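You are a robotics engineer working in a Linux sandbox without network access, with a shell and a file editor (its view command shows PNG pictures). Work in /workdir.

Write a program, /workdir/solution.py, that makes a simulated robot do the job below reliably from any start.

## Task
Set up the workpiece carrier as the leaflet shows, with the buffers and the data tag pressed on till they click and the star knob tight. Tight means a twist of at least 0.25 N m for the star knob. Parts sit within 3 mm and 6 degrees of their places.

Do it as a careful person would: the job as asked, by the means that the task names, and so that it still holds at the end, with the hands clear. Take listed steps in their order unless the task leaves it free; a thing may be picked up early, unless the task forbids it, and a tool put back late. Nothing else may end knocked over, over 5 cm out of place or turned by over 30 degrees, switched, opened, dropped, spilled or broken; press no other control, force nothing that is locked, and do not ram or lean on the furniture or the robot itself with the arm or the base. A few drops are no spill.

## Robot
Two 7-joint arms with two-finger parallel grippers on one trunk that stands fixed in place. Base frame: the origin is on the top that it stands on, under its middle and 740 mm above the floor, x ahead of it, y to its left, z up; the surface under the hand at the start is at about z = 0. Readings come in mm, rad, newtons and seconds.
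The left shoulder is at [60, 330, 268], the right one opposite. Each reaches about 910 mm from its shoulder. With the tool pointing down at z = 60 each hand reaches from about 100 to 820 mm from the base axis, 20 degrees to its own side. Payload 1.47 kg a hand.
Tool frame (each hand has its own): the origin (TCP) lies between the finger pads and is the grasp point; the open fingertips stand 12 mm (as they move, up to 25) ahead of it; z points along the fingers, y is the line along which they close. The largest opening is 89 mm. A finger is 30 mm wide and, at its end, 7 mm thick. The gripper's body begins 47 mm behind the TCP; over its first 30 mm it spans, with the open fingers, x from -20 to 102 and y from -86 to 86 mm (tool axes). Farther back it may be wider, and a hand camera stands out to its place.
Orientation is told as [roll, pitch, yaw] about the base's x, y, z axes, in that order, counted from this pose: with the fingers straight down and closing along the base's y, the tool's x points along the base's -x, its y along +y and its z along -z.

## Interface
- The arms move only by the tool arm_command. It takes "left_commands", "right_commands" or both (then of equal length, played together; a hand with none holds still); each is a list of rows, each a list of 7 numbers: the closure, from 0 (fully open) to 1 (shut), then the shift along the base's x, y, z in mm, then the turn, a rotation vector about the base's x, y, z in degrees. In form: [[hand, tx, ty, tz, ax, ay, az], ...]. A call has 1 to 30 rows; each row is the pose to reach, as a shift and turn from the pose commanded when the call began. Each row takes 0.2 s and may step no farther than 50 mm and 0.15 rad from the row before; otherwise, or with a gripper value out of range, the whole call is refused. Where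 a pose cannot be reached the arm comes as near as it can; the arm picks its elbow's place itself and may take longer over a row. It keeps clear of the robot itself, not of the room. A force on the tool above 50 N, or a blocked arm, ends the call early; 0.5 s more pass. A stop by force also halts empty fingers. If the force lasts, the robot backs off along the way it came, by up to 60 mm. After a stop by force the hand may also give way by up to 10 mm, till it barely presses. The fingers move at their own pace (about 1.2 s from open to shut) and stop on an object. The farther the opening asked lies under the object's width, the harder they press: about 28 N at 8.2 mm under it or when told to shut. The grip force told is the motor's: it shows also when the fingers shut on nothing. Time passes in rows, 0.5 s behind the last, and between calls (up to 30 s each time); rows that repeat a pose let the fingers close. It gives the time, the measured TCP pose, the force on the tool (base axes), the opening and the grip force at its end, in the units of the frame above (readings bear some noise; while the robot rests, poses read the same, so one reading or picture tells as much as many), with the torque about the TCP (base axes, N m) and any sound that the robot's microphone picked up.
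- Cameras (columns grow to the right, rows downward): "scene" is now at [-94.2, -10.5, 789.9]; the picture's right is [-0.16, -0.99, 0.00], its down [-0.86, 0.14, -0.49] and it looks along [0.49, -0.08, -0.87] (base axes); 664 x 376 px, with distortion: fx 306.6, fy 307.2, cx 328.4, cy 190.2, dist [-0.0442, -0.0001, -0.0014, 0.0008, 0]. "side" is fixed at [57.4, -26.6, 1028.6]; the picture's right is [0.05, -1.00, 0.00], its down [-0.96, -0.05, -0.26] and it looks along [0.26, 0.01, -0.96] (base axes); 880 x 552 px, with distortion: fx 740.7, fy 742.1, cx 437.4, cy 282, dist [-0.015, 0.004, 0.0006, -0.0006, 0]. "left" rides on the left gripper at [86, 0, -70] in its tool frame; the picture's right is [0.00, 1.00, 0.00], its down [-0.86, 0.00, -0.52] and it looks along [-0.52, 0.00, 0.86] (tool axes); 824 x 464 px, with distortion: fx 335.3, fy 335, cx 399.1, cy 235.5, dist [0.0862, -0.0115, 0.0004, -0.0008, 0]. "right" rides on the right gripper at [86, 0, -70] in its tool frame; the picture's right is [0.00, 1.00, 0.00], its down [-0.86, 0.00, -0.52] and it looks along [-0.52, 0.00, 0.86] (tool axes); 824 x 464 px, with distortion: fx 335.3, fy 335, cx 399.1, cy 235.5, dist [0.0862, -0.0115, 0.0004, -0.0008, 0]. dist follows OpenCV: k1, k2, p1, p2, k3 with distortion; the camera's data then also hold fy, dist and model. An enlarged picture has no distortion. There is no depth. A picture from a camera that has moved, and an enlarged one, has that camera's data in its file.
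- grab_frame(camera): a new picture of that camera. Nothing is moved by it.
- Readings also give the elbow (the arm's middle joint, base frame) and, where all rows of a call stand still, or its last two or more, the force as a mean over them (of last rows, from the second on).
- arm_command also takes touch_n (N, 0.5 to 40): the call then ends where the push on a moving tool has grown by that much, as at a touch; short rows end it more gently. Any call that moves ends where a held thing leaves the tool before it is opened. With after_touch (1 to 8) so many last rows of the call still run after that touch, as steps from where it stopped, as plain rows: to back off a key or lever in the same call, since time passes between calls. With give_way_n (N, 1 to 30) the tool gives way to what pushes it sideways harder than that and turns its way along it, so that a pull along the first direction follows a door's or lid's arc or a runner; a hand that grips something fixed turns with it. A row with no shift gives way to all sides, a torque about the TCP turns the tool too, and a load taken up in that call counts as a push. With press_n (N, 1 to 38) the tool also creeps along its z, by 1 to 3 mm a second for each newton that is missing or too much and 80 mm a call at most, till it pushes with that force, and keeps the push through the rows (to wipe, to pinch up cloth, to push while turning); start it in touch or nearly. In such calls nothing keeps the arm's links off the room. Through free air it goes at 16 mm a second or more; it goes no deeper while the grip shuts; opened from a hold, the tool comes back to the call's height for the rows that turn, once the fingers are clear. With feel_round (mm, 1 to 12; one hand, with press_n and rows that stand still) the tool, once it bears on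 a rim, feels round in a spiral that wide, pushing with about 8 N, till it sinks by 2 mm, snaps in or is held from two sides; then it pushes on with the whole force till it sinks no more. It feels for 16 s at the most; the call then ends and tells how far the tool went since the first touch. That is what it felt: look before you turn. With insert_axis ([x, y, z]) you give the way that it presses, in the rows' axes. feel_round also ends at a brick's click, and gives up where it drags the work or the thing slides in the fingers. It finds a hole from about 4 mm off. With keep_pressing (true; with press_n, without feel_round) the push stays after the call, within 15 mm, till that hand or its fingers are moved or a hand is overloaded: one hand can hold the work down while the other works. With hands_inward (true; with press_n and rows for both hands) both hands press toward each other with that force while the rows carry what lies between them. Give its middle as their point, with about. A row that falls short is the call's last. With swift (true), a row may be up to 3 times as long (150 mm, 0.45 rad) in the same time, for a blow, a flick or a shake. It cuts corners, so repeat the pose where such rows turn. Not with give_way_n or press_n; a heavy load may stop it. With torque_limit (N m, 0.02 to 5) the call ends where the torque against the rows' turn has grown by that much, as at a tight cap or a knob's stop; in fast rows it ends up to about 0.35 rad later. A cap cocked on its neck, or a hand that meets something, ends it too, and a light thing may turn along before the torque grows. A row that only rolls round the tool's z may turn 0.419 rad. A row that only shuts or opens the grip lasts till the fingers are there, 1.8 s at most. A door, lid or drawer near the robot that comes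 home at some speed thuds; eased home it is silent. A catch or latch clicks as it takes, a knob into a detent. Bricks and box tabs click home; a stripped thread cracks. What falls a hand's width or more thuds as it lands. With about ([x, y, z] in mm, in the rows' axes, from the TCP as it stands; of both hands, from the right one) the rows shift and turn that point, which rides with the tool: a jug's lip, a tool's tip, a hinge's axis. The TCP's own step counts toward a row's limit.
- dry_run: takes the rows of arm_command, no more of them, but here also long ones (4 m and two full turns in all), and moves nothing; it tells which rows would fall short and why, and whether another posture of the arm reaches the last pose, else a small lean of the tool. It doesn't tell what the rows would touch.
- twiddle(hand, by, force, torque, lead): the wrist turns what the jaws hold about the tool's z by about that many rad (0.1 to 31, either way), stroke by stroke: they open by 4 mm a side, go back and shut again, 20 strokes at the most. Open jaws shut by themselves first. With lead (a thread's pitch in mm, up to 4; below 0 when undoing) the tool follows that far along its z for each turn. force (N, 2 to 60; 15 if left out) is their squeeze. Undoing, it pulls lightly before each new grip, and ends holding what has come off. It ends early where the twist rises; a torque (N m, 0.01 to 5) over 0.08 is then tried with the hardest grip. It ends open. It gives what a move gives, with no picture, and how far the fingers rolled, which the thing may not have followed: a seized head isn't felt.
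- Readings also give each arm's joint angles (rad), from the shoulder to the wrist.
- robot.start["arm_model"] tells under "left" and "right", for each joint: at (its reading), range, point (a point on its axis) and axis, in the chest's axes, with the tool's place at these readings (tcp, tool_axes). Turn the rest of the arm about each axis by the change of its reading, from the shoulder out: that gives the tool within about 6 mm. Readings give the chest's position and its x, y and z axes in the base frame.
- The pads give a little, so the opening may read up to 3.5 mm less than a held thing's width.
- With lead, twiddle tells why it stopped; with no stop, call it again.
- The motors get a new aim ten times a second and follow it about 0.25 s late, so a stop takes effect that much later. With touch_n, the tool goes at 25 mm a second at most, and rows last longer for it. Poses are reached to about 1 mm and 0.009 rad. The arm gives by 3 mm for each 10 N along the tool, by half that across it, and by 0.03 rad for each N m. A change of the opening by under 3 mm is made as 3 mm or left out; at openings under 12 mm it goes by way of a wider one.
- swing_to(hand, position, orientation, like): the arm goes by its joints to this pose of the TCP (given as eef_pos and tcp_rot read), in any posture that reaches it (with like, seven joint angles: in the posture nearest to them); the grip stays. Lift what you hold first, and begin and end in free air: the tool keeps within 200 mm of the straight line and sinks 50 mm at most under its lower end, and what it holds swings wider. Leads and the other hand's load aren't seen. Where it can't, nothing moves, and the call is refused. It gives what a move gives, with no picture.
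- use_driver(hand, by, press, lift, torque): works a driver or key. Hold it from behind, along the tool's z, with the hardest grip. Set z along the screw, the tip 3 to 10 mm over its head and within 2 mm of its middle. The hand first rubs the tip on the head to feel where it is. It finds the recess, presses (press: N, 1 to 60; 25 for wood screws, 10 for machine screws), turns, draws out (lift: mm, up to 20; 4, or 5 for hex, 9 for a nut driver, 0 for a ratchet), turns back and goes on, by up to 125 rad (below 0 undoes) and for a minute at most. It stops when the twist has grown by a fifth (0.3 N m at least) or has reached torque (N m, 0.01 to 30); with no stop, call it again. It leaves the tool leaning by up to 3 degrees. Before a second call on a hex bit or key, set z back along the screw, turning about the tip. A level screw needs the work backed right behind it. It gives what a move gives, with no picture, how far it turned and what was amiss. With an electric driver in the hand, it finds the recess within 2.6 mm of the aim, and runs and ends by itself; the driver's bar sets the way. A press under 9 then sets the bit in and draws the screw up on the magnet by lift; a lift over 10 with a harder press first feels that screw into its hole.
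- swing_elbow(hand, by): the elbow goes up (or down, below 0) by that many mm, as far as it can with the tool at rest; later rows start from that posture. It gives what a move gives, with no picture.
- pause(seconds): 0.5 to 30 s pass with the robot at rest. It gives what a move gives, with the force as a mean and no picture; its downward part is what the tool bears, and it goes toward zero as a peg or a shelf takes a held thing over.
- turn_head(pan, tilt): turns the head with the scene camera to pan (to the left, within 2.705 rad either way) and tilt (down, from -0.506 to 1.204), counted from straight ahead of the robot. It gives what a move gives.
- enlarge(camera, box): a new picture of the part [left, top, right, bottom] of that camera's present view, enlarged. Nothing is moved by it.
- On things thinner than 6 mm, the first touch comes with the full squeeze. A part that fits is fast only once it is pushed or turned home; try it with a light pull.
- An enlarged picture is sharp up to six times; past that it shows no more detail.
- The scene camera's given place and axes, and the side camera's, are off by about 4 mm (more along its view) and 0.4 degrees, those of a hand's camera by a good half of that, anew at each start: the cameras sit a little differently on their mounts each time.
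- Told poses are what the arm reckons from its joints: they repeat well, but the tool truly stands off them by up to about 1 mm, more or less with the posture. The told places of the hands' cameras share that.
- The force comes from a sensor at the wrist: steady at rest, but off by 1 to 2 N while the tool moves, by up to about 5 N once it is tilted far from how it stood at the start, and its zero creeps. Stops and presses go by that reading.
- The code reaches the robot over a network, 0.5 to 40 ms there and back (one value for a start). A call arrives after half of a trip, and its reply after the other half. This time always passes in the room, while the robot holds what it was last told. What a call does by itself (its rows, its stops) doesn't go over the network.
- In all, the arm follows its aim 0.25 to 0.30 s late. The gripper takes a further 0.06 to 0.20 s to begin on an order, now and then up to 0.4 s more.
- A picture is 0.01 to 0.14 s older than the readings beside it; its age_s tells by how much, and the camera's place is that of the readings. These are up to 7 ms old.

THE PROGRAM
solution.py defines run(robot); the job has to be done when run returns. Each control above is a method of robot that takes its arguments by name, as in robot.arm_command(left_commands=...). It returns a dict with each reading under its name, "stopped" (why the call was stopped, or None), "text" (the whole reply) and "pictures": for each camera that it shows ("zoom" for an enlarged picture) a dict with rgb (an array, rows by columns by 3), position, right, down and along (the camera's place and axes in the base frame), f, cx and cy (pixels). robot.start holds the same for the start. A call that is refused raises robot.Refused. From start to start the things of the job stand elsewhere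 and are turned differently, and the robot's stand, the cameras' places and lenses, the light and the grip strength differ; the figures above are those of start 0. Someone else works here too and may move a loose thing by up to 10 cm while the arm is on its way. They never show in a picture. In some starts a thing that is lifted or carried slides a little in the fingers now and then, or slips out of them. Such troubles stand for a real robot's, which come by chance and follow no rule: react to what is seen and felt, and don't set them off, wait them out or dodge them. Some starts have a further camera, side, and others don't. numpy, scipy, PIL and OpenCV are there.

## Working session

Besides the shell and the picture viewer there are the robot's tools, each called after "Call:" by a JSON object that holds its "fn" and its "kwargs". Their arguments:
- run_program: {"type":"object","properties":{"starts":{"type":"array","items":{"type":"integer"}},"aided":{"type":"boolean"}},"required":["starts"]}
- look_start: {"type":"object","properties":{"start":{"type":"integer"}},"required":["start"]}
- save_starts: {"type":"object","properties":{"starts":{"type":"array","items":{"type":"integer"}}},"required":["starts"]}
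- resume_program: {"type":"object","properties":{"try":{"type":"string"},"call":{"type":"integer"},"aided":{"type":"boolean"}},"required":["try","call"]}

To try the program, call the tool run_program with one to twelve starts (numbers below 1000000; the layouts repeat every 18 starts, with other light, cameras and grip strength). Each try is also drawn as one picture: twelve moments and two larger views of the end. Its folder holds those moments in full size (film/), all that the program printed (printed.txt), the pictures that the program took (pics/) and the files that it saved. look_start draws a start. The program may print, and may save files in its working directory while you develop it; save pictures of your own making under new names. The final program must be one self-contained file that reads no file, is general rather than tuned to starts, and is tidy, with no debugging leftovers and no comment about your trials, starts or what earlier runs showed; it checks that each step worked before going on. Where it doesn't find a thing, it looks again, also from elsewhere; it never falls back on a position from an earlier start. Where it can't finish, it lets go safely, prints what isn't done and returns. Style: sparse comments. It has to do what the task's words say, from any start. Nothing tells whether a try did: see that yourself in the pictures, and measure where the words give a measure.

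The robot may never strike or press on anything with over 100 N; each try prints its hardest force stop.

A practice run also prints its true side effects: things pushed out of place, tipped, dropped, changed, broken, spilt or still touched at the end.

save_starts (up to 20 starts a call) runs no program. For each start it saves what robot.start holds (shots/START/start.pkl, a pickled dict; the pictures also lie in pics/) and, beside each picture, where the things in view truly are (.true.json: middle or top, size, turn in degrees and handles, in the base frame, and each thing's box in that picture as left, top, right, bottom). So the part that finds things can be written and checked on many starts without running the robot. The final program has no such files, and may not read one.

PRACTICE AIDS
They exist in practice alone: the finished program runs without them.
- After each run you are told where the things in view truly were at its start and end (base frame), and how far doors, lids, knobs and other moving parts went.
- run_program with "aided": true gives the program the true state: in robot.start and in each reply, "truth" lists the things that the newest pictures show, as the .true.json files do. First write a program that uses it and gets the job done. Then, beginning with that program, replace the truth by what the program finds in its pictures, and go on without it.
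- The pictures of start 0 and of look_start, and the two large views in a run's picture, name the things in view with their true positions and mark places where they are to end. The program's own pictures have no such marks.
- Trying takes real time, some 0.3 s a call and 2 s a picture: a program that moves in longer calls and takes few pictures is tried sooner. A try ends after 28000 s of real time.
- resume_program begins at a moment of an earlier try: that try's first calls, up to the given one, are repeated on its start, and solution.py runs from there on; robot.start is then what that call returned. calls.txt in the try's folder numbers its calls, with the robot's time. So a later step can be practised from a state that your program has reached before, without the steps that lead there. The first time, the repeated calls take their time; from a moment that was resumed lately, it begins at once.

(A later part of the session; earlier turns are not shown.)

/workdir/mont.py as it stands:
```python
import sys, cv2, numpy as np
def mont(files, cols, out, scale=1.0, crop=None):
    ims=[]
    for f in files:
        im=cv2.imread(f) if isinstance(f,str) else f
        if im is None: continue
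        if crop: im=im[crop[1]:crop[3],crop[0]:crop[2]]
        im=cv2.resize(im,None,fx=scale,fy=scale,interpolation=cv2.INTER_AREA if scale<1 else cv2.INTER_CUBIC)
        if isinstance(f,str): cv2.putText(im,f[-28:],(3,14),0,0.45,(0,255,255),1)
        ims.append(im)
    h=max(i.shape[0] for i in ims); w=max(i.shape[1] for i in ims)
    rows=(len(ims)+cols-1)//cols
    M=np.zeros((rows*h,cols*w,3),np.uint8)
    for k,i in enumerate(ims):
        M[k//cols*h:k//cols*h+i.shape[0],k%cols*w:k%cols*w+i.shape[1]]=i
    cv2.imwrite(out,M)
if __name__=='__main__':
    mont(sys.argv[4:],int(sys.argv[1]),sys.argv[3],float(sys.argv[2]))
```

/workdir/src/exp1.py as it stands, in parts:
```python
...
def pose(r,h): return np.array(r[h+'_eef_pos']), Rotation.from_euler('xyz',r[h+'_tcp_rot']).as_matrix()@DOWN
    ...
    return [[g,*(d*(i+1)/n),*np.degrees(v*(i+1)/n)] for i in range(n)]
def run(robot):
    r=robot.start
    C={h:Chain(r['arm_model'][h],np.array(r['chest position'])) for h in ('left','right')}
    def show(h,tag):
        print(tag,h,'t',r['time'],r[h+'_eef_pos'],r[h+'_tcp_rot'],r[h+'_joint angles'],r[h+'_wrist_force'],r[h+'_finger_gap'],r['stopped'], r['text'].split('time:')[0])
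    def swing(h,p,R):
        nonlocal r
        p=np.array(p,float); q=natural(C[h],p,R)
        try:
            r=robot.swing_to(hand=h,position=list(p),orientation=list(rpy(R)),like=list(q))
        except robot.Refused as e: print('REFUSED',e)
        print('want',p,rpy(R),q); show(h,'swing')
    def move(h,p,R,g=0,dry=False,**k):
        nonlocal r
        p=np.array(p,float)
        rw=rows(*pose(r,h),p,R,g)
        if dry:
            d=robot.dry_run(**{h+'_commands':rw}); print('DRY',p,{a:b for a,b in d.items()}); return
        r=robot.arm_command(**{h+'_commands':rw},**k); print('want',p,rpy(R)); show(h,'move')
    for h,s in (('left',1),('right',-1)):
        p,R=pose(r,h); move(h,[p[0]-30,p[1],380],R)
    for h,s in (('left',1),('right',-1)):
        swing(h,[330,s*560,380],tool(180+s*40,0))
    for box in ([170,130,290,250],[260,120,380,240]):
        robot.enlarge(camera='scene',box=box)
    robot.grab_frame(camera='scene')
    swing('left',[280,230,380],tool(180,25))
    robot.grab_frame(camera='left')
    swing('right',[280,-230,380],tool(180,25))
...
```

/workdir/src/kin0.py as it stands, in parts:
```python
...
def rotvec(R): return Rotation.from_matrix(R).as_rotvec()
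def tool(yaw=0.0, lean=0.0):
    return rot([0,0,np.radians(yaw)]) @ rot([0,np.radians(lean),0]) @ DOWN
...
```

```bash
cd /workdir; head -n 28 runs/003_start2/printed.txt | cut -c1-700; ls runs/003_start2/pics/*.png;  python3 -c "
from mont import *
import glob
mont(sorted(glob.glob('runs/003_start2/pics/*.png'))[4:10],2,'v/a.png',0.9)
"
```

```text
want [443.4 428.5 380. ] [0. 0. 0.]
move left t 1.5 [443.8, 428.2, 380.5] [0.002, -0.004, 0.0] [-1.395, -0.476, 0.859, 1.864, 0.354, 1.597, 2.559] [-0.4, 0.1, 0.3] 88.9 None 
want [351.5 -87.3 380. ] [0. 0. 0.]
move right t 2.5 [351.5, -87.3, 379.6] [0.002, -0.002, 0.002] [0.789, -0.323, -0.077, 1.932, -0.024, 1.527, -2.424] [-0.2, 0.0, -0.6] 88.9 None 
want [330. 560. 380.] [ 0.     0.    -2.443] [-0.706 -0.4   -0.     1.997 -0.     1.545 -0.008]
swing left t 6.1 [330.1, 559.8, 379.8] [-0.002, 0.0, -2.447] [-0.702, -0.401, -0.002, 1.998, -0.003, 1.543, -0.007] [-0.1, 0.0, 0.3] 88.9 None 
want [ 330. -560.  380.] [0.    0.    2.443] [-0.706 -0.4   -0.     1.997  0.     1.545 -0.007]
swing right t 9.6 [329.6, -560.2, 379.6] [-0.003, 0.001, 2.444] [-0.688, -0.401, -0.017, 2.0, -0.002, 1.541, -0.005] [0.0, 0.0, 0.2] 88.9 None 
want [280. 230. 380.] [0.    0.436 3.142] [ 0.627 -1.128  0.028  2.52  -0.235  1.398  0.642]
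swing left t 11.9 [280.0, 229.6, 379.4] [-0.004, 0.436, 3.14] [0.595, -1.127, 0.044, 2.522, -0.215, 1.393, 0.62] [-0.7, 0.2, -0.2] 88.9 None 
want [ 280. -230.  380.] [0.    0.436 3.142] [ 0.627 -1.128  0.028  2.52  -0.235  1.398  0.643]
swing right t 14.2 [279.5, -230.3, 380.2] [0.002, 0.44, -3.14] [0.593, -1.133, 0.044, 2.524, -0.215, 1.391, 0.618] [0.1, 0.1, -0.2] 88.9 None 
DRY [ 160. -349.   40.] {'stopped': None, 'text': "right hand would fall short: row 6, 7, 8, 9 (row 6: the arm would meet the robot's body; short by 21.0 mm and 0.017 rad; no clear posture reaches the last pose from here; it does with the tool turned by [-0.367, 0.367, 0.0] rad about the base axes)", 'right hand would fall short': "row 6, 7, 8, 9 (row 6: the arm would meet the robot's body; short by 21.0 mm and 0.017 rad; no clear posture reaches the last pose from here; it does with the tool turned by [-0.367, 0.367, 0.0] rad about the base axes)", 'pictures': {}}
DRY [ 160. -349.   40.] {'stopped': None, 'text': 'every row is in reach', 'every row is in reach': '', 'pictures': {}}
DRY [ 250. -349.   40.] {'stopped': None, 'text': 'every row is in reach', 'every row is in reach': '', 'pictures': {}}
DRY [ 300. -230.  380.] {'stopped': None, 'text': 'left hand would fall short: row 9, 10, 11 (row 9: the arm would meet the other arm; short by 8.0 mm and 0.0 rad; no clear posture reaches the last pose from here; it does with the tool turned by [-0.332, -0.367, -0.157] rad about the base axes)', 'left hand would fall short': 'row 9, 10, 11 (row 9: the arm would meet the other arm; short by 8.0 mm and 0.0 rad; no clear posture reaches the last pose from here; it does with the tool turned by [-0.332, -0.367, -0.157] rad about the base axes)', 'pictures': {}}
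solution.py:77: UserWarning: Gimbal lock detected. Setting third angle to zero since it is not possible to uniquely determine all angles.
  swing('left',[300,100,220],tool(90,-90)@rot([0,0,np.pi]))
want [300. 100. 220.] [1.571 1.571 0.   ] [ 1.148  0.65   0.01   1.679 -0.571  2.299  2.744]
swing left t 17.5 [300.2, 99.7, 220.0] [0.248, 1.571, -1.32] [1.166, 0.651, -0.014, 1.677, -0.565, 2.293, 2.733] [-0.4, -1.8, 1.5] 88.9 None 
solution.py:78: UserWarning: Gimbal lock detected. Setting third angle to zero since it is not possible to uniquely determine all angles.
  swing('right',[300,-100,220],tool(-90,-90)@rot([0,0,np.pi]))
REFUSED it found no way there; nothing moved
want [ 300. -100.  220.] [-1.571  1.571  0.   ] [ 1.148  0.65   0.009  1.679 -0.571  2.3    2.743]
swing right t 17.5 [279.6, -230.5, 379.9] [0.0, 0.438, -3.142] [0.592, -1.133, 0.042, 2.524, -0.213, 1.391, 0.618] [0.1, 0.1, -0.3] 88.9 None 
want [300.  40. 220.] [-2.894  1.571  1.822]
move left t 20.0 [299.3, 39.9, 219.2] [-2.869, 1.571, 1.84] [1.74, 1.002, -0.784, 1.422, -0.333, 2.229, 2.269] [-0.7, -2.2, 1.8] 17.3 None 
want [300. -40. 220.] [0.    0.438 3.141]
runs/003_start2/pics/000_left.png
runs/003_start2/pics/000_right.png
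runs/003_start2/pics/000_scene.png
runs/003_start2/pics/000_side.png
runs/003_start2/pics/006_zoom.png
runs/003_start2/pics/007_zoom.png
runs/003_start2/pics/008_scene.png
runs/003_start2/pics/010_left.png
runs/003_start2/pics/012_right.png
runs/003_start2/pics/020_left.png
runs/003_start2/pics/021_scene.png
runs/003_start2/pics/029_left.png
runs/003_start2/pics/030_zoom.png
runs/003_start2/pics/034_left.png
runs/003_start2/pics/037_left.png
```

View /workdir/v/a.png

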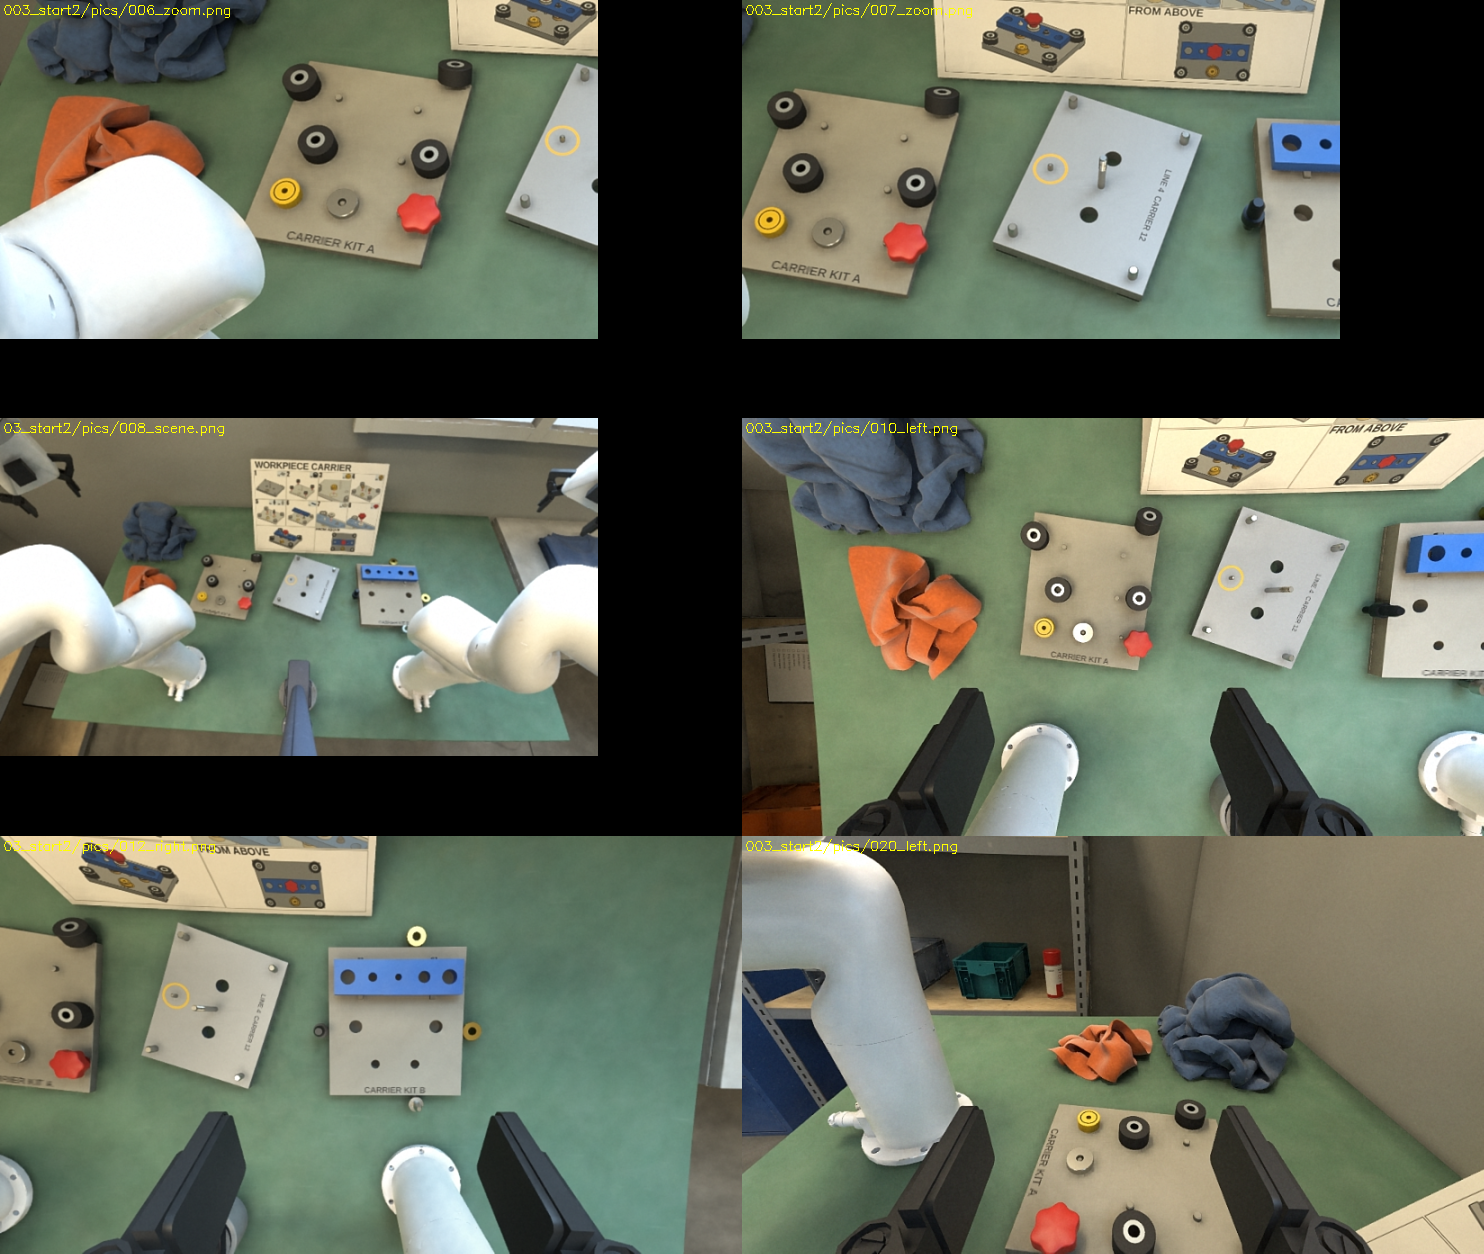

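```bash
cd /workdir; python3 - <<'E'
s=open('src/exp1.py').read()
i=s.index("    for h,s in (('left',1),('right',-1)):\n        swing(h,[330")
s=s[:i]+'''
    swing('right',[300,-300,300],tool(-90,80))
    swing('left',[300,100,160],tool(90,89))
    move('right',[300,-100,160],tool(-90,89))
    robot.grab_frame(camera='left'); robot.grab_frame(camera='scene')
    for y in (40,30,26):
        move('left',[300,y,160],tool(90,90),g=0.8)
        move('right',[300,-y,160],tool(-90,90),g=0.7)
    robot.grab_frame(camera='left'); robot.enlarge(camera='scene',box=[260,120,400,220])
    move('right',[300,-100,160],tool(-90,90),g=0.5)
    move('left',[300,100,160],tool(90,90),g=0.0)
    move('right',[300,-100,160],tool(-90,0),g=0.5)
    robot.grab_frame(camera='left'); 
    move('left',[300,60,140],tool(90,90),g=0.0)
    move('left',[300,60,140],tool(90,65),g=0.0)
    for R,g in ((tool(-90,0),0),(tool(-90,0),0.5),(tool(-90,0),0.85),(tool(-180,0),0.5)):
        move('right',[300,-100,110],R,g=g)
        move('right',[300,-100,110],R,g=g)
        robot.enlarge(camera='left',box=[200,0,600,300])
    move('left',[300,160,160],tool(90,45),g=0.7)
    move('right',[300,-100,160],tool(-90,45),g=0.7)
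    for y in (60,40,30,25):
        move('left',[300,y,160],tool(90,45),g=0.7)
        move('right',[300,-y,160],tool(-90,45),g=0.7)
    robot.grab_frame(camera='left'); robot.enlarge(camera='scene',box=[260,120,400,220])
'''
open('src/exp2.py','w').write(s)
E
cat src/kin0.py src/exp2.py > solution.py
```

```text
(no output)
```

Call:
{"fn": "run_program", "kwargs": {"starts": [2]}}

```text
start 2: the program ran to its end; ended at 51 s after 45 calls; force stops 0; side effects: none; picture: runs/004_start2/film.png
truly, at the start (base frame, mm): carrier plate middle [340.0, -18.0, 39.0], turned 161.0 degrees; brass bush middle [308.0, -399.0, 12.0], turned 81.0 degrees; thin locating pin middle [197.0, -316.0, 27.0], turned 140.0 degrees; brass bush middle [445.0, -313.0, 12.0], turned -7.0 degrees; thick locating pin middle [309.0, -173.0, 27.0], turned -99.0 degrees; nest plate middle [385.0, -285.0, 38.0], turned -90.0 degrees; thick washer middle [275.0, 258.0, 16.0], turned -98.0 degrees; corner buffer middle [419.0, 328.0, 22.0], turned 99.0 degrees; corner buffer middle [441.0, 161.0, 19.0], turned -109.0 degrees; corner buffer middle [341.0, 295.0, 22.0], turned 82.0 degrees; corner buffer middle [329.0, 173.0, 22.0], turned -52.0 degrees; star knob middle [260.0, 175.0, 26.0], turned 174.0 degrees; data tag middle [283.0, 318.0, 19.0], turned 82.0 degrees; blue t-shirt middle [522.0, 526.0, 46.0], its own corners (two of the hem, then the upper outer ends) [[423.0, 569.0, 2.0], [455.0, 550.0, 1.0], [425.0, 486.0, 31.0], [425.0, 501.0, 4.0]], the middle of its top edge [580.0, 504.0, 79.0], 13% lying open; leaflet middle [577.0, -40.0, 133.0], turned -91.0 degrees; orange wiper middle [302.0, 507.0, 19.0], its own corners [[203.0, 486.0, 26.0],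 [215.0, 563.0, 1.0], [401.0, 606.0, 1.0], [273.0, 462.0, 10.0]], 28% lying open
truly, at the end (base frame, mm): carrier plate middle [340.0, -18.0, 39.0], turned 161.0 degrees; brass bush middle [308.0, -399.0, 12.0], turned 81.0 degrees; thin locating pin middle [197.0, -316.0, 27.0], turned 140.0 degrees; brass bush middle [445.0, -313.0, 12.0], turned -7.0 degrees; thick locating pin middle [309.0, -173.0, 27.0], turned -99.0 degrees; nest plate middle [385.0, -285.0, 38.0], turned -90.0 degrees; thick washer middle [275.0, 258.0, 16.0], turned -98.0 degrees; corner buffer middle [419.0, 328.0, 22.0], turned 99.0 degrees; corner buffer middle [441.0, 161.0, 19.0], turned -109.0 degrees; corner buffer middle [341.0, 295.0, 22.0], turned 82.0 degrees; corner buffer middle [329.0, 173.0, 22.0], turned -52.0 degrees; star knob middle [260.0, 175.0, 26.0], turned 174.0 degrees; data tag middle [283.0, 318.0, 19.0], turned 82.0 degrees; buffer board middle [335.0, 250.0, 9.0], turned -98.0 degrees; leaflet middle [577.0, -40.0, 133.0], turned -91.0 degrees; pin board middle [320.0, -285.0, 15.0], turned -90.0 degrees
0.796, 0.97, -1.408] [-0.1, 0.0, -0.1] 13.3 None 
want [ 300. -100.  110.] [ 0.     0.    -1.571]
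move right t 35.0 [300.5, -99.7, 110.5] [-0.002, -0.003, -1.574] [-0.429, -0.682, 1.206, 2.632, 0.794, 0.969, -1.407] [0.0, 0.1, -0.1] 13.3 None 
want [ 300. -100.  110.] [ 0.     0.    -3.142]
move right t 38.0 [299.8, -100.1, 109.5] [0.005, 0.002, -3.138] [-0.574, -0.998, 1.297, 2.602, 1.035, 1.213, -0.021] [0.0, -0.1, -0.1] 44.3 None 
want [ 300. -100.  110.] [ 0.     0.    -3.142]
move right t 38.8 [299.6, -100.1, 110.4] [-0.003, 0.001, 3.138] [-0.571, -0.995, 1.29, 2.606, 1.038, 1.213, -0.019] [0.1, -0.1, -0.1] 44.3 None 
want [300. 160. 160.] [-0.     0.785  1.571]
move left t 40.8 [300.0, 159.3, 159.9] [-0.002, 0.784, 1.572] [0.093, -0.628, 0.038, 2.941, 1.011, 1.007, -2.094] [0.4, 0.5, -0.7] 26.6 None 
want [ 300. -100.  160.] [ 0.     0.785 -1.571]
move right t 43.9 [300.3, -100.3, 160.1] [0.005, 0.785, -1.567] [-0.279, -0.682, 0.641, 2.882, 1.375, 1.164, -2.129] [-0.5, 0.2, 1.0] 26.3 None 
want [300.  60. 160.] [-0.     0.785  1.571]
move left t 45.9 [299.8, 61.0, 160.0] [0.002, 0.782, 1.573] [0.312, -0.478, 0.269, 2.845, 1.33, 0.778, -2.018] [0.0, 0.6, -0.4] 26.6 None 
want [300. -60. 160.] [ 0.     0.785 -1.571]
move right t 46.6 [299.9, -59.0, 160.0] [0.002, 0.784, -1.569] [-0.243, -0.646, 0.768, 2.831, 1.487, 1.087, -2.072] [-0.3, -0.1, 0.4] 26.3 None 
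want [300.  40. 160.] [-0.     0.785  1.571]
move left t 47.4 [300.1, 40.0, 159.9] [0.002, 0.782, 1.573] [0.344, -0.429, 0.312, 2.806, 1.384, 0.731, -2.009] [-0.1, 0.3, -0.6] 26.6 None 
want [300. -40. 160.] [ 0.     0.785 -1.571]
move right t 48.2 [300.3, -40.1, 159.6] [0.002, 0.784, -1.569] [-0.23, -0.613, 0.822, 2.8, 1.531, 1.04, -2.053] [-0.2, -0.1, 0.5] 26.3 None 
want [300.  30. 160.] [-0.     0.785  1.571]
move left t 48.9 [299.9, 29.4, 160.2] [0.002, 0.79, 1.573] [0.36, -0.405, 0.328, 2.789, 1.421, 0.71, -2.018] [0.8, 0.3, -0.3] 26.6 None 
want [300. -30. 160.] [ 0.     0.785 -1.571]
move right t 49.7 [300.1, -30.0, 160.3] [-0.01, 0.784, -1.571] [-0.23, -0.586, 0.846, 2.775, 1.536, 1.025, -2.039] [-0.3, -0.1, 0.3] 26.3 None 
want [300.  25. 160.] [-0.     0.785  1.571]
move left t 50.5 [300.7, 25.9, 160.0] [0.0, 0.782, 1.565] [0.36, -0.391, 0.337, 2.775, 1.41, 0.703, -2.009] [-0.1, 2.1, 0.2] 26.6 None 
want [300. -25. 160.] [ 0.     0.785 -1.571]
move right t 51.2 [300.2, -27.9, 159.2] [-0.002, 0.786, -1.579] [-0.222, -0.588, 0.857, 2.779, 1.562, 1.005, -2.039] [0.1, -7.5, -1.7] 26.3 None
```

```bash
cd /workdir; grep -v want runs/004_start2/printed.txt | sed -n 3,16p | cut -c1-300;  python3 -c "
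from mont import *
import glob
f=sorted(glob.glob('runs/004_start2/pics/*.png'))[4:]
print(f)
mont([f[i] for i in (0,2,3,5,6,7,8,9,10)],3,'v/a.png',0.8)
"
```

```text
swing right t 5.1 [300.2, -299.8, 300.1] [-0.012, 1.398, -1.581] [-0.707, -0.281, -0.091, 2.552, 0.853, 1.998, -2.494] [-0.7, 0.4, 0.6] 88.9 None 
swing left t 11.9 [299.7, 100.5, 159.8] [0.08, 1.552, 1.653] [0.03, 0.073, -0.099, 2.85, 1.503, 1.574, -2.923] [0.3, 0.4, 0.0] 88.9 None 
move right t 13.7 [299.3, -100.5, 159.9] [-0.117, 1.552, -1.693] [-0.326, 0.073, 0.255, 2.855, 1.496, 1.55, -2.922] [-1.0, 0.5, 0.4] 88.9 None 
solution.py:69: UserWarning: Gimbal lock detected. Setting third angle to zero since it is not possible to uniquely determine all angles.
  move('left',[300,y,160],tool(90,90),g=0.8)
move left t 15.3 [299.6, 39.0, 159.9] [2.99, 1.569, -1.721] [0.157, 0.108, 0.037, 2.831, 1.761, 1.532, -2.944] [0.2, 0.0, -0.4] 18.4 None 
solution.py:70: UserWarning: Gimbal lock detected. Setting third angle to zero since it is not possible to uniquely determine all angles.
  move('right',[300,-y,160],tool(-90,90),g=0.7)
move right t 16.8 [299.9, -39.7, 160.4] [1.77, 1.564, 0.201] [-0.194, 0.115, 0.38, 2.827, 1.742, 1.494, -2.951] [-0.8, 0.4, 0.8] 25.9 None 
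move left t 17.6 [299.9, 30.4, 159.9] [2.888, 1.569, -1.824] [0.175, 0.113, 0.056, 2.824, 1.796, 1.522, -2.943] [0.6, 0.3, -0.6] 18.4 None 
move right t 18.3 [300.3, -30.2, 160.1] [-2.074, 1.571, 2.642] [-0.175, 0.122, 0.4, 2.819, 1.778, 1.482, -2.944] [-0.8, 0.4, 0.7] 25.9 None 
move left t 19.1 [300.7, 26.1, 159.7] [0.08, 1.565, 1.644] [0.183, 0.11, 0.065, 2.815, 1.803, 1.508, -2.932] [0.4, 0.3, -0.5] 18.4 None 
move right t 19.9 [300.3, -26.0, 160.0] [-2.019, 1.571, 2.695] [-0.164, 0.126, 0.408, 2.815, 1.794, 1.475, -2.946] [-0.7, 0.5, 0.7] 25.9 None 
solution.py:72: UserWarning: Gimbal lock detected. Setting third angle to zero since it is not possible to uniquely determine all angles.
['runs/004_start2/pics/008_left.png', 'runs/004_start2/pics/009_scene.png', 'runs/004_start2/pics/017_left.png', 'runs/004_start2/pics/018_zoom.png', 'runs/004_start2/pics/023_left.png', 'runs/004_start2/pics/029_zoom.png', 'runs/004_start2/pics/032_zoom.png', 'runs/004_start2/pics/035_zoom.png', 'runs/004_start2/pics/039_zoom.png', 'runs/004_start2/pics/052_left.png', 'runs/004_start2/pics/053_zoom.png']
```

View /workdir/v/a.png

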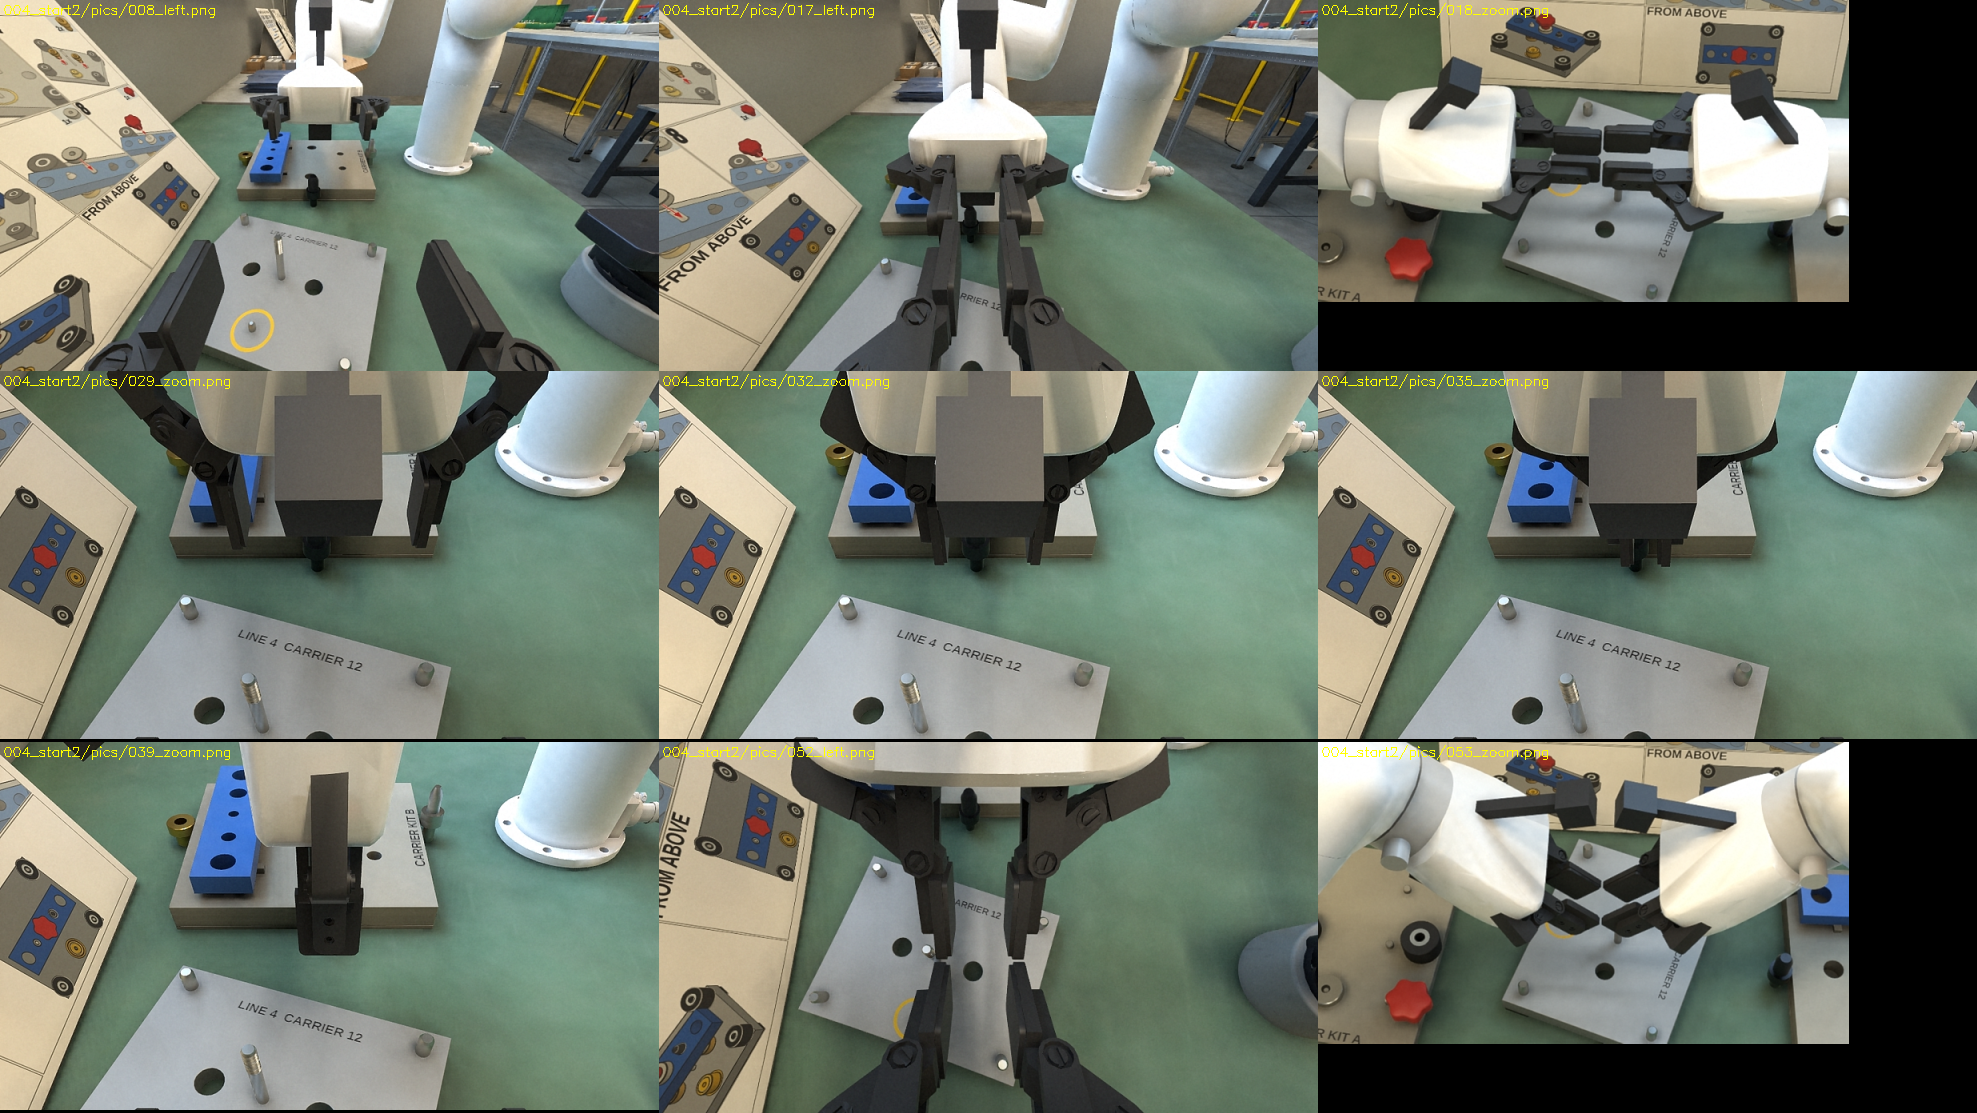

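```bash
cd /workdir
python3 - <<'E'
s=open('src/exp1.py').read()
i=s.index("    for h,s in (('left',1),('right',-1)):\n        swing(h,[330")
head=s[:i].replace("def run(robot):","""def box_of(cam,X,zoom):
    d=np.array(X,float)-cam['position']; x=d@cam['right']/(d@cam['along']); y=d@cam['down']/(d@cam['along'])
    k=cam['dist']; r2=x*x+y*y; g=1+k[0]*r2+k[1]*r2*r2
    u=cam['cx']+cam['f']*x*g; v=cam['cy']+cam['f']*y*g
    H,W=cam['rgb'].shape[:2]; w=W/zoom/2; h=H/zoom/2
    u=np.clip(u,w,W-w); v=np.clip(v,h,H-h)
    return [int(u-w),int(v-h),int(u+w),int(v+h)]
def run(robot):""")
open('src/exphead.py','w').write(head)
open('src/exp3.py','w').write('''
    def cam(h):
        p,R=pose(r,h); c=dict(robot.start['pictures'][h])
        c['position']=p+R@[86,0,-70]; c['right']=R@[0,1,0]; c['down']=R@[-0.856,0,-0.517]; c['along']=R@[-0.517,0,0.856]
        return c
    def zoom(h,X,z): robot.enlarge(camera=h,box=box_of(cam(h),X,z))
    def aim(h,X,yaw,lean,d):
        R=tool(yaw,lean); move(h,np.array(X)-d*(R@[-0.517,0,0.856])-R@[86,0,-70],R)
    h='right'
    swing('left',[300,450,380],tool(180,0))
    swing(h,[300,-150,300],tool(-90,10))
    X=[361,-41,16]
    aim(h,X,-90,31,260); zoom(h,X,1.2)
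    aim(h,X,-130,0,260); zoom(h,X,1.2)
    aim(h,X,-180,0,260); zoom(h,X,1.2)
    aim(h,X,-90,60,260); zoom(h,X,1.2)
    aim(h,X,-30,0,260); zoom(h,X,1.2)
    X=[266,-128,11]
    aim(h,X,-90,31,200); zoom(h,X,4)
    X=[247,-249,27]
    aim(h,X,-200,-15,200); 
    move(h,[200,-160,80],tool(-200,-5)); zoom(h,X,3)
    move(h,[200,-130,100],tool(-120,0))
    # precision of small moves
    rng=np.random.default_rng(0); cmd=np.zeros(3); p0,R0=pose(r,h)
    for i in range(24):
        d=rng.normal(size=3)*[0.3,0.3,0.3] if i<8 else (np.array([0,0,-3.]) if i<14 else np.zeros(3) if i<17 else rng.normal(size=3)*[8,8,2])
        cmd+=d
        r=robot.arm_command(right_commands=[[0,*d,0,0,0]])
        p,R=pose(r,h); print('E',d,p-p0-cmd,rotvec(R@R0.T),r['time'])
    for g in (0,0.3,0.6,0.8,1):
        move(h,[200,-130,34],tool(-120,0),g=g); move(h,[200,-130,34],tool(-120,0),g=g)
        r=robot.arm_command(right_commands=[[g,0,0,-1.0*(i+1),0,0,0] for i in range(30)],touch_n=3)
        show(h,'TOUCH')
''')
E
cat src/kin0.py src/exphead.py src/exp3.py > solution.py
```

```text
(no output)
```

Call:
{"fn": "run_program", "kwargs": {"starts": [0]}}

```text
start 0: the program ran to its end; ended at 76 s after 59 calls; force stops 0; side effects: none; picture: runs/005_start0/film.png
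truly, at the start (base frame, mm): carrier plate middle [361.0, -41.0, 39.0], turned -159.0 degrees; brass bush middle [365.0, -225.0, 22.0], turned -90.0 degrees; thin locating pin middle [247.0, -249.0, 27.0], turned -136.0 degrees; brass bush middle [365.0, -345.0, 22.0], turned -90.0 degrees; thick locating pin middle [266.0, -128.0, 11.0], turned 1.0 degrees; nest plate middle [435.0, -285.0, 38.0], turned -90.0 degrees; thick washer middle [310.0, 220.0, 16.0], turned -90.0 degrees; corner buffer middle [369.0, 301.0, 22.0], turned -126.0 degrees; corner buffer middle [445.0, 110.0, 17.0], turned 106.0 degrees; corner buffer middle [295.0, 313.0, 22.0], turned 112.0 degrees; corner buffer middle [259.0, 112.0, 17.0], turned -34.0 degrees; star knob middle [461.0, 177.0, 26.0], turned -86.0 degrees; data tag middle [368.0, 130.0, 19.0], turned -127.0 degrees; buffer board middle [370.0, 220.0, 9.0], turned -90.0 degrees; leaflet middle [617.0, -94.0, 133.0], turned -89.0 degrees; orange wiper middle [352.0, 507.0, 19.0], its own corners [[253.0, 486.0, 26.0], [265.0, 563.0, 1.0], [451.0, 606.0, 1.0], [323.0, 462.0, 10.0]], 28% lying open
truly, at the end (base frame, mm): carrier plate middle [361.0, -41.0, 39.0], turned -159.0 degrees; brass bush middle [365.0, -225.0, 22.0], turned -90.0 degrees; thin locating pin middle [247.0, -249.0, 27.0], turned -136.0 degrees; brass bush middle [365.0, -345.0, 22.0], turned -90.0 degrees; thick locating pin middle [266.0, -128.0, 11.0], turned 1.0 degrees; nest plate middle [435.0, -285.0, 38.0], turned -90.0 degrees; thick washer middle [310.0, 220.0, 16.0], turned -90.0 degrees; corner buffer middle [369.0, 301.0, 22.0], turned -126.0 degrees; corner buffer middle [445.0, 110.0, 17.0], turned 106.0 degrees; corner buffer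 middle [295.0, 313.0, 22.0], turned 112.0 degrees; corner buffer middle [259.0, 112.0, 17.0], turned -34.0 degrees; star knob middle [461.0, 177.0, 26.0], turned -86.0 degrees; data tag middle [368.0, 130.0, 19.0], turned -127.0 degrees; pin board middle [370.0, -285.0, 15.0], turned -90.0 degrees; orange wiper middle [352.0, 507.0, 19.0], its own corners [[253.0, 486.0, 26.0], [265.0, 563.0, 1.0], [451.0, 606.0, 1.0], [323.0, 462.0, 10.0]], 28% lying open; buffer board middle [370.0, 220.0, 9.0], turned -90.0 degrees
2.094]
move right t 58.0 [200.6, -129.6, 34.6] [0.002, -0.003, -2.095] [0.845, -0.316, 0.152, 3.035, 0.108, 0.424, -0.157] [0.0, 0.4, -0.3] 62.0 None 
TOUCH right t 61.6 [200.8, -129.7, 21.0] [0.002, -0.003, -2.095] [0.836, -0.237, 0.159, 3.039, 0.103, 0.344, -0.154] [0.1, 0.3, 0.1] 62.0 stopped in row 15 (right hand): the force on the tool changed by as much as was asked; the commanded pose now lies on the row's line, as far along as the tool got 
want [ 200. -130.   34.] [ 0.     0.    -2.094]
move right t 63.0 [200.2, -130.2, 33.5] [-0.009, 0.002, -2.094] [0.853, -0.316, 0.138, 3.042, 0.129, 0.415, -0.182] [0.1, 0.1, -0.3] 36.0 None 
want [ 200. -130.   34.] [ 0.     0.    -2.094]
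move right t 63.8 [200.2, -129.9, 34.6] [0.002, -0.003, -2.094] [0.843, -0.319, 0.155, 3.039, 0.112, 0.424, -0.159] [0.2, 0.1, 0.0] 36.0 None 
TOUCH right t 66.7 [200.1, -129.8, 24.5] [0.002, -0.003, -2.094] [0.84, -0.262, 0.159, 3.039, 0.11, 0.367, -0.155] [-0.1, 0.1, 0.7] 36.0 stopped in row 12 (right hand): the force on the tool changed by as much as was asked; the commanded pose now lies on the row's line, as far along as the tool got 
want [ 200. -130.   34.] [ 0.     0.    -2.094]
move right t 68.0 [198.9, -130.4, 33.6] [-0.001, 0.005, -2.094] [0.852, -0.323, 0.15, 3.047, 0.124, 0.412, -0.166] [0.3, 0.1, -0.4] 17.9 None 
want [ 200. -130.   34.] [ 0.     0.    -2.094]
move right t 68.8 [201.1, -129.7, 34.6] [0.002, -0.004, -2.096] [0.841, -0.316, 0.154, 3.033, 0.113, 0.426, -0.161] [0.3, 0.5, 0.0] 17.9 None 
TOUCH right t 71.5 [200.5, -129.8, 25.4] [0.002, -0.004, -2.095] [0.838, -0.264, 0.159, 3.037, 0.11, 0.37, -0.159] [0.3, 0.2, 0.0] 17.9 stopped in row 11 (right hand): the force on the tool changed by as much as was asked; the commanded pose now lies on the row's line, as far along as the tool got 
want [ 200. -130.   34.] [ 0.     0.    -2.094]
move right t 72.8 [200.1, -130.0, 33.9] [-0.002, 0.005, -2.095] [0.848, -0.319, 0.15, 3.044, 0.122, 0.412, -0.169] [0.1, 0.3, -0.3] 0.0 None 
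want [ 200. -130.   34.] [ 0.     0.    -2.094]
move right t 73.6 [200.1, -130.0, 33.8] [0.002, -0.004, -2.096] [0.843, -0.314, 0.157, 3.037, 0.115, 0.422, -0.161] [0.0, 0.2, -0.2] 0.0 None 
TOUCH right t 76.4 [200.5, -129.5, 24.4] [0.002, -0.004, -2.094] [0.838, -0.258, 0.161, 3.037, 0.11, 0.365, -0.157] [0.5, 0.0, 0.7] 0.0 stopped in row 11 (right hand): the force on the tool changed by as much as was asked; the commanded pose now lies on the row's line, as far along as the tool got
```

```bash
cd /workdir; d=$(ls -d runs/* | tail -1); grep -E "^E|TOUCH|REFU" $d/printed.txt | cut -c1-330;  python3 -c "
from mont import *
import glob
f=sorted(glob.glob('$d/pics/*zoom.png'))
mont([f[i] for i in (0,3,5,6)],2,'v/a.png',1.0)
"
```

```text
E [ 0.038 -0.04   0.192] [-0.238 -0.26  -0.592] [ 0.001  0.002 -0.004] 31.2
E [ 0.031 -0.161  0.108] [-0.169  0.    -0.601] [ 0.001  0.002 -0.004] 32.0
E [ 0.391  0.284 -0.211] [ 0.94  -0.584 -0.389] [ 0.001  0.002 -0.004] 32.8
E [-0.38  -0.187  0.012] [ 1.219 -0.397 -0.502] [ 0.001  0.002 -0.004] 33.5
E [-0.698 -0.066 -0.374] [ 0.617 -0.231 -0.328] [-0.    -0.    -0.004] 34.3
E [-0.22  -0.163 -0.095] [ 0.936  0.032 -0.233] [ 0.001  0.002 -0.004] 35.1
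E [ 0.123  0.313 -0.039] [ 0.813 -0.281 -0.195] [ 0.001  0.002 -0.004] 35.9
E [ 0.41  -0.2    0.105] [ 0.403 -0.081 -0.3  ] [ 0.001  0.002 -0.004] 36.6
E [ 0.  0. -3.] [ 0.403 -0.081 -0.6  ] [-0.001  0.003 -0.004] 37.4
E [ 0.  0. -3.] [ 0.703  0.319 -0.3  ] [-0.    -0.    -0.004] 38.2
E [ 0.  0. -3.] [ 0.803  0.419 -0.2  ] [-0.    -0.    -0.004] 38.9
E [ 0.  0. -3.] [ 0.803  0.019 -0.5  ] [ 0.     0.001 -0.004] 39.7
E [ 0.  0. -3.] [ 0.403 -0.081 -0.6  ] [-0.001  0.002 -0.004] 40.5
E [ 0.  0. -3.] [ 0.703  0.119 -0.2  ] [-0.    -0.    -0.004] 41.3
E [0. 0. 0.] [ 0.703  0.019 -0.2  ] [-0.    -0.    -0.004] 42.0
E [0. 0. 0.] [ 0.703  0.119 -0.2  ] [-0.    -0.    -0.004] 42.8
E [0. 0. 0.] [ 0.703  0.019 -0.2  ] [-0.    -0.    -0.004] 43.6
E [ 7.228  0.752 -1.487] [ 0.875 -0.533 -0.213] [ 0.001  0.002 -0.004] 44.3
E [-7.374 -3.662  0.44 ] [ 0.149 -0.171 -0.554] [-0.    -0.    -0.004] 45.1
E [-8.077 -1.673 -0.318] [ 0.626 -0.098 -0.435] [-0.    -0.    -0.004] 45.9
E [4.327 1.717 0.711] [ 0.299 -0.015 -0.446] [-0.001  0.003 -0.003] 46.6
E [-5.231 -1.037  1.568] [ 0.13  -0.278 -0.614] [-0.    -0.    -0.002] 47.4
E [ 11.947 -10.073   3.028] [ 0.082  0.094 -0.042] [ 0.001  0.002 -0.004] 48.2
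E [10.767  6.25   0.529] [ 0.715 -0.056 -1.071] [-0.001  0.003 -0.004] 49.0
TOUCH right t 56.0 [199.9, -128.7, 12.5] [0.0, 0.007, -2.094] [0.841, -0.188, 0.155, 3.044, 0.106, 0.279, -0.155] [0.8, 0.0, 0.5] 88.8 stopped in row 24 (right hand): the force on the tool changed by as much as was asked; the commanded pose now lies on the row's line, as far along as the tool got 
TOUCH right t 61.6 [200.8, -129.7, 21.0] [0.002, -0.003, -2.095] [0.836, -0.237, 0.159, 3.039, 0.103, 0.344, -0.154] [0.1, 0.3, 0.1] 62.0 stopped in row 15 (right hand): the force on the tool changed by as much as was asked; the commanded pose now lies on the row's line, as far along as the tool got 
TOUCH right t 66.7 [200.1, -129.8, 24.5] [0.002, -0.003, -2.094] [0.84, -0.262, 0.159, 3.039, 0.11, 0.367, -0.155] [-0.1, 0.1, 0.7] 36.0 stopped in row 12 (right hand): the force on the tool changed by as much as was asked; the commanded pose now lies on the row's line, as far along as the tool got 
TOUCH right t 71.5 [200.5, -129.8, 25.4] [0.002, -0.004, -2.095] [0.838, -0.264, 0.159, 3.037, 0.11, 0.37, -0.159] [0.3, 0.2, 0.0] 17.9 stopped in row 11 (right hand): the force on the tool changed by as much as was asked; the commanded pose now lies on the row's line, as far along as the tool got 
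TOUCH right t 76.4 [200.5, -129.5, 24.4] [0.002, -0.004, -2.094] [0.838, -0.258, 0.161, 3.037, 0.11, 0.365, -0.157] [0.5, 0.0, 0.7] 0.0 stopped in row 11 (right hand): the force on the tool changed by as much as was asked; the commanded pose now lies on the row's line, as far along as the tool got 
```

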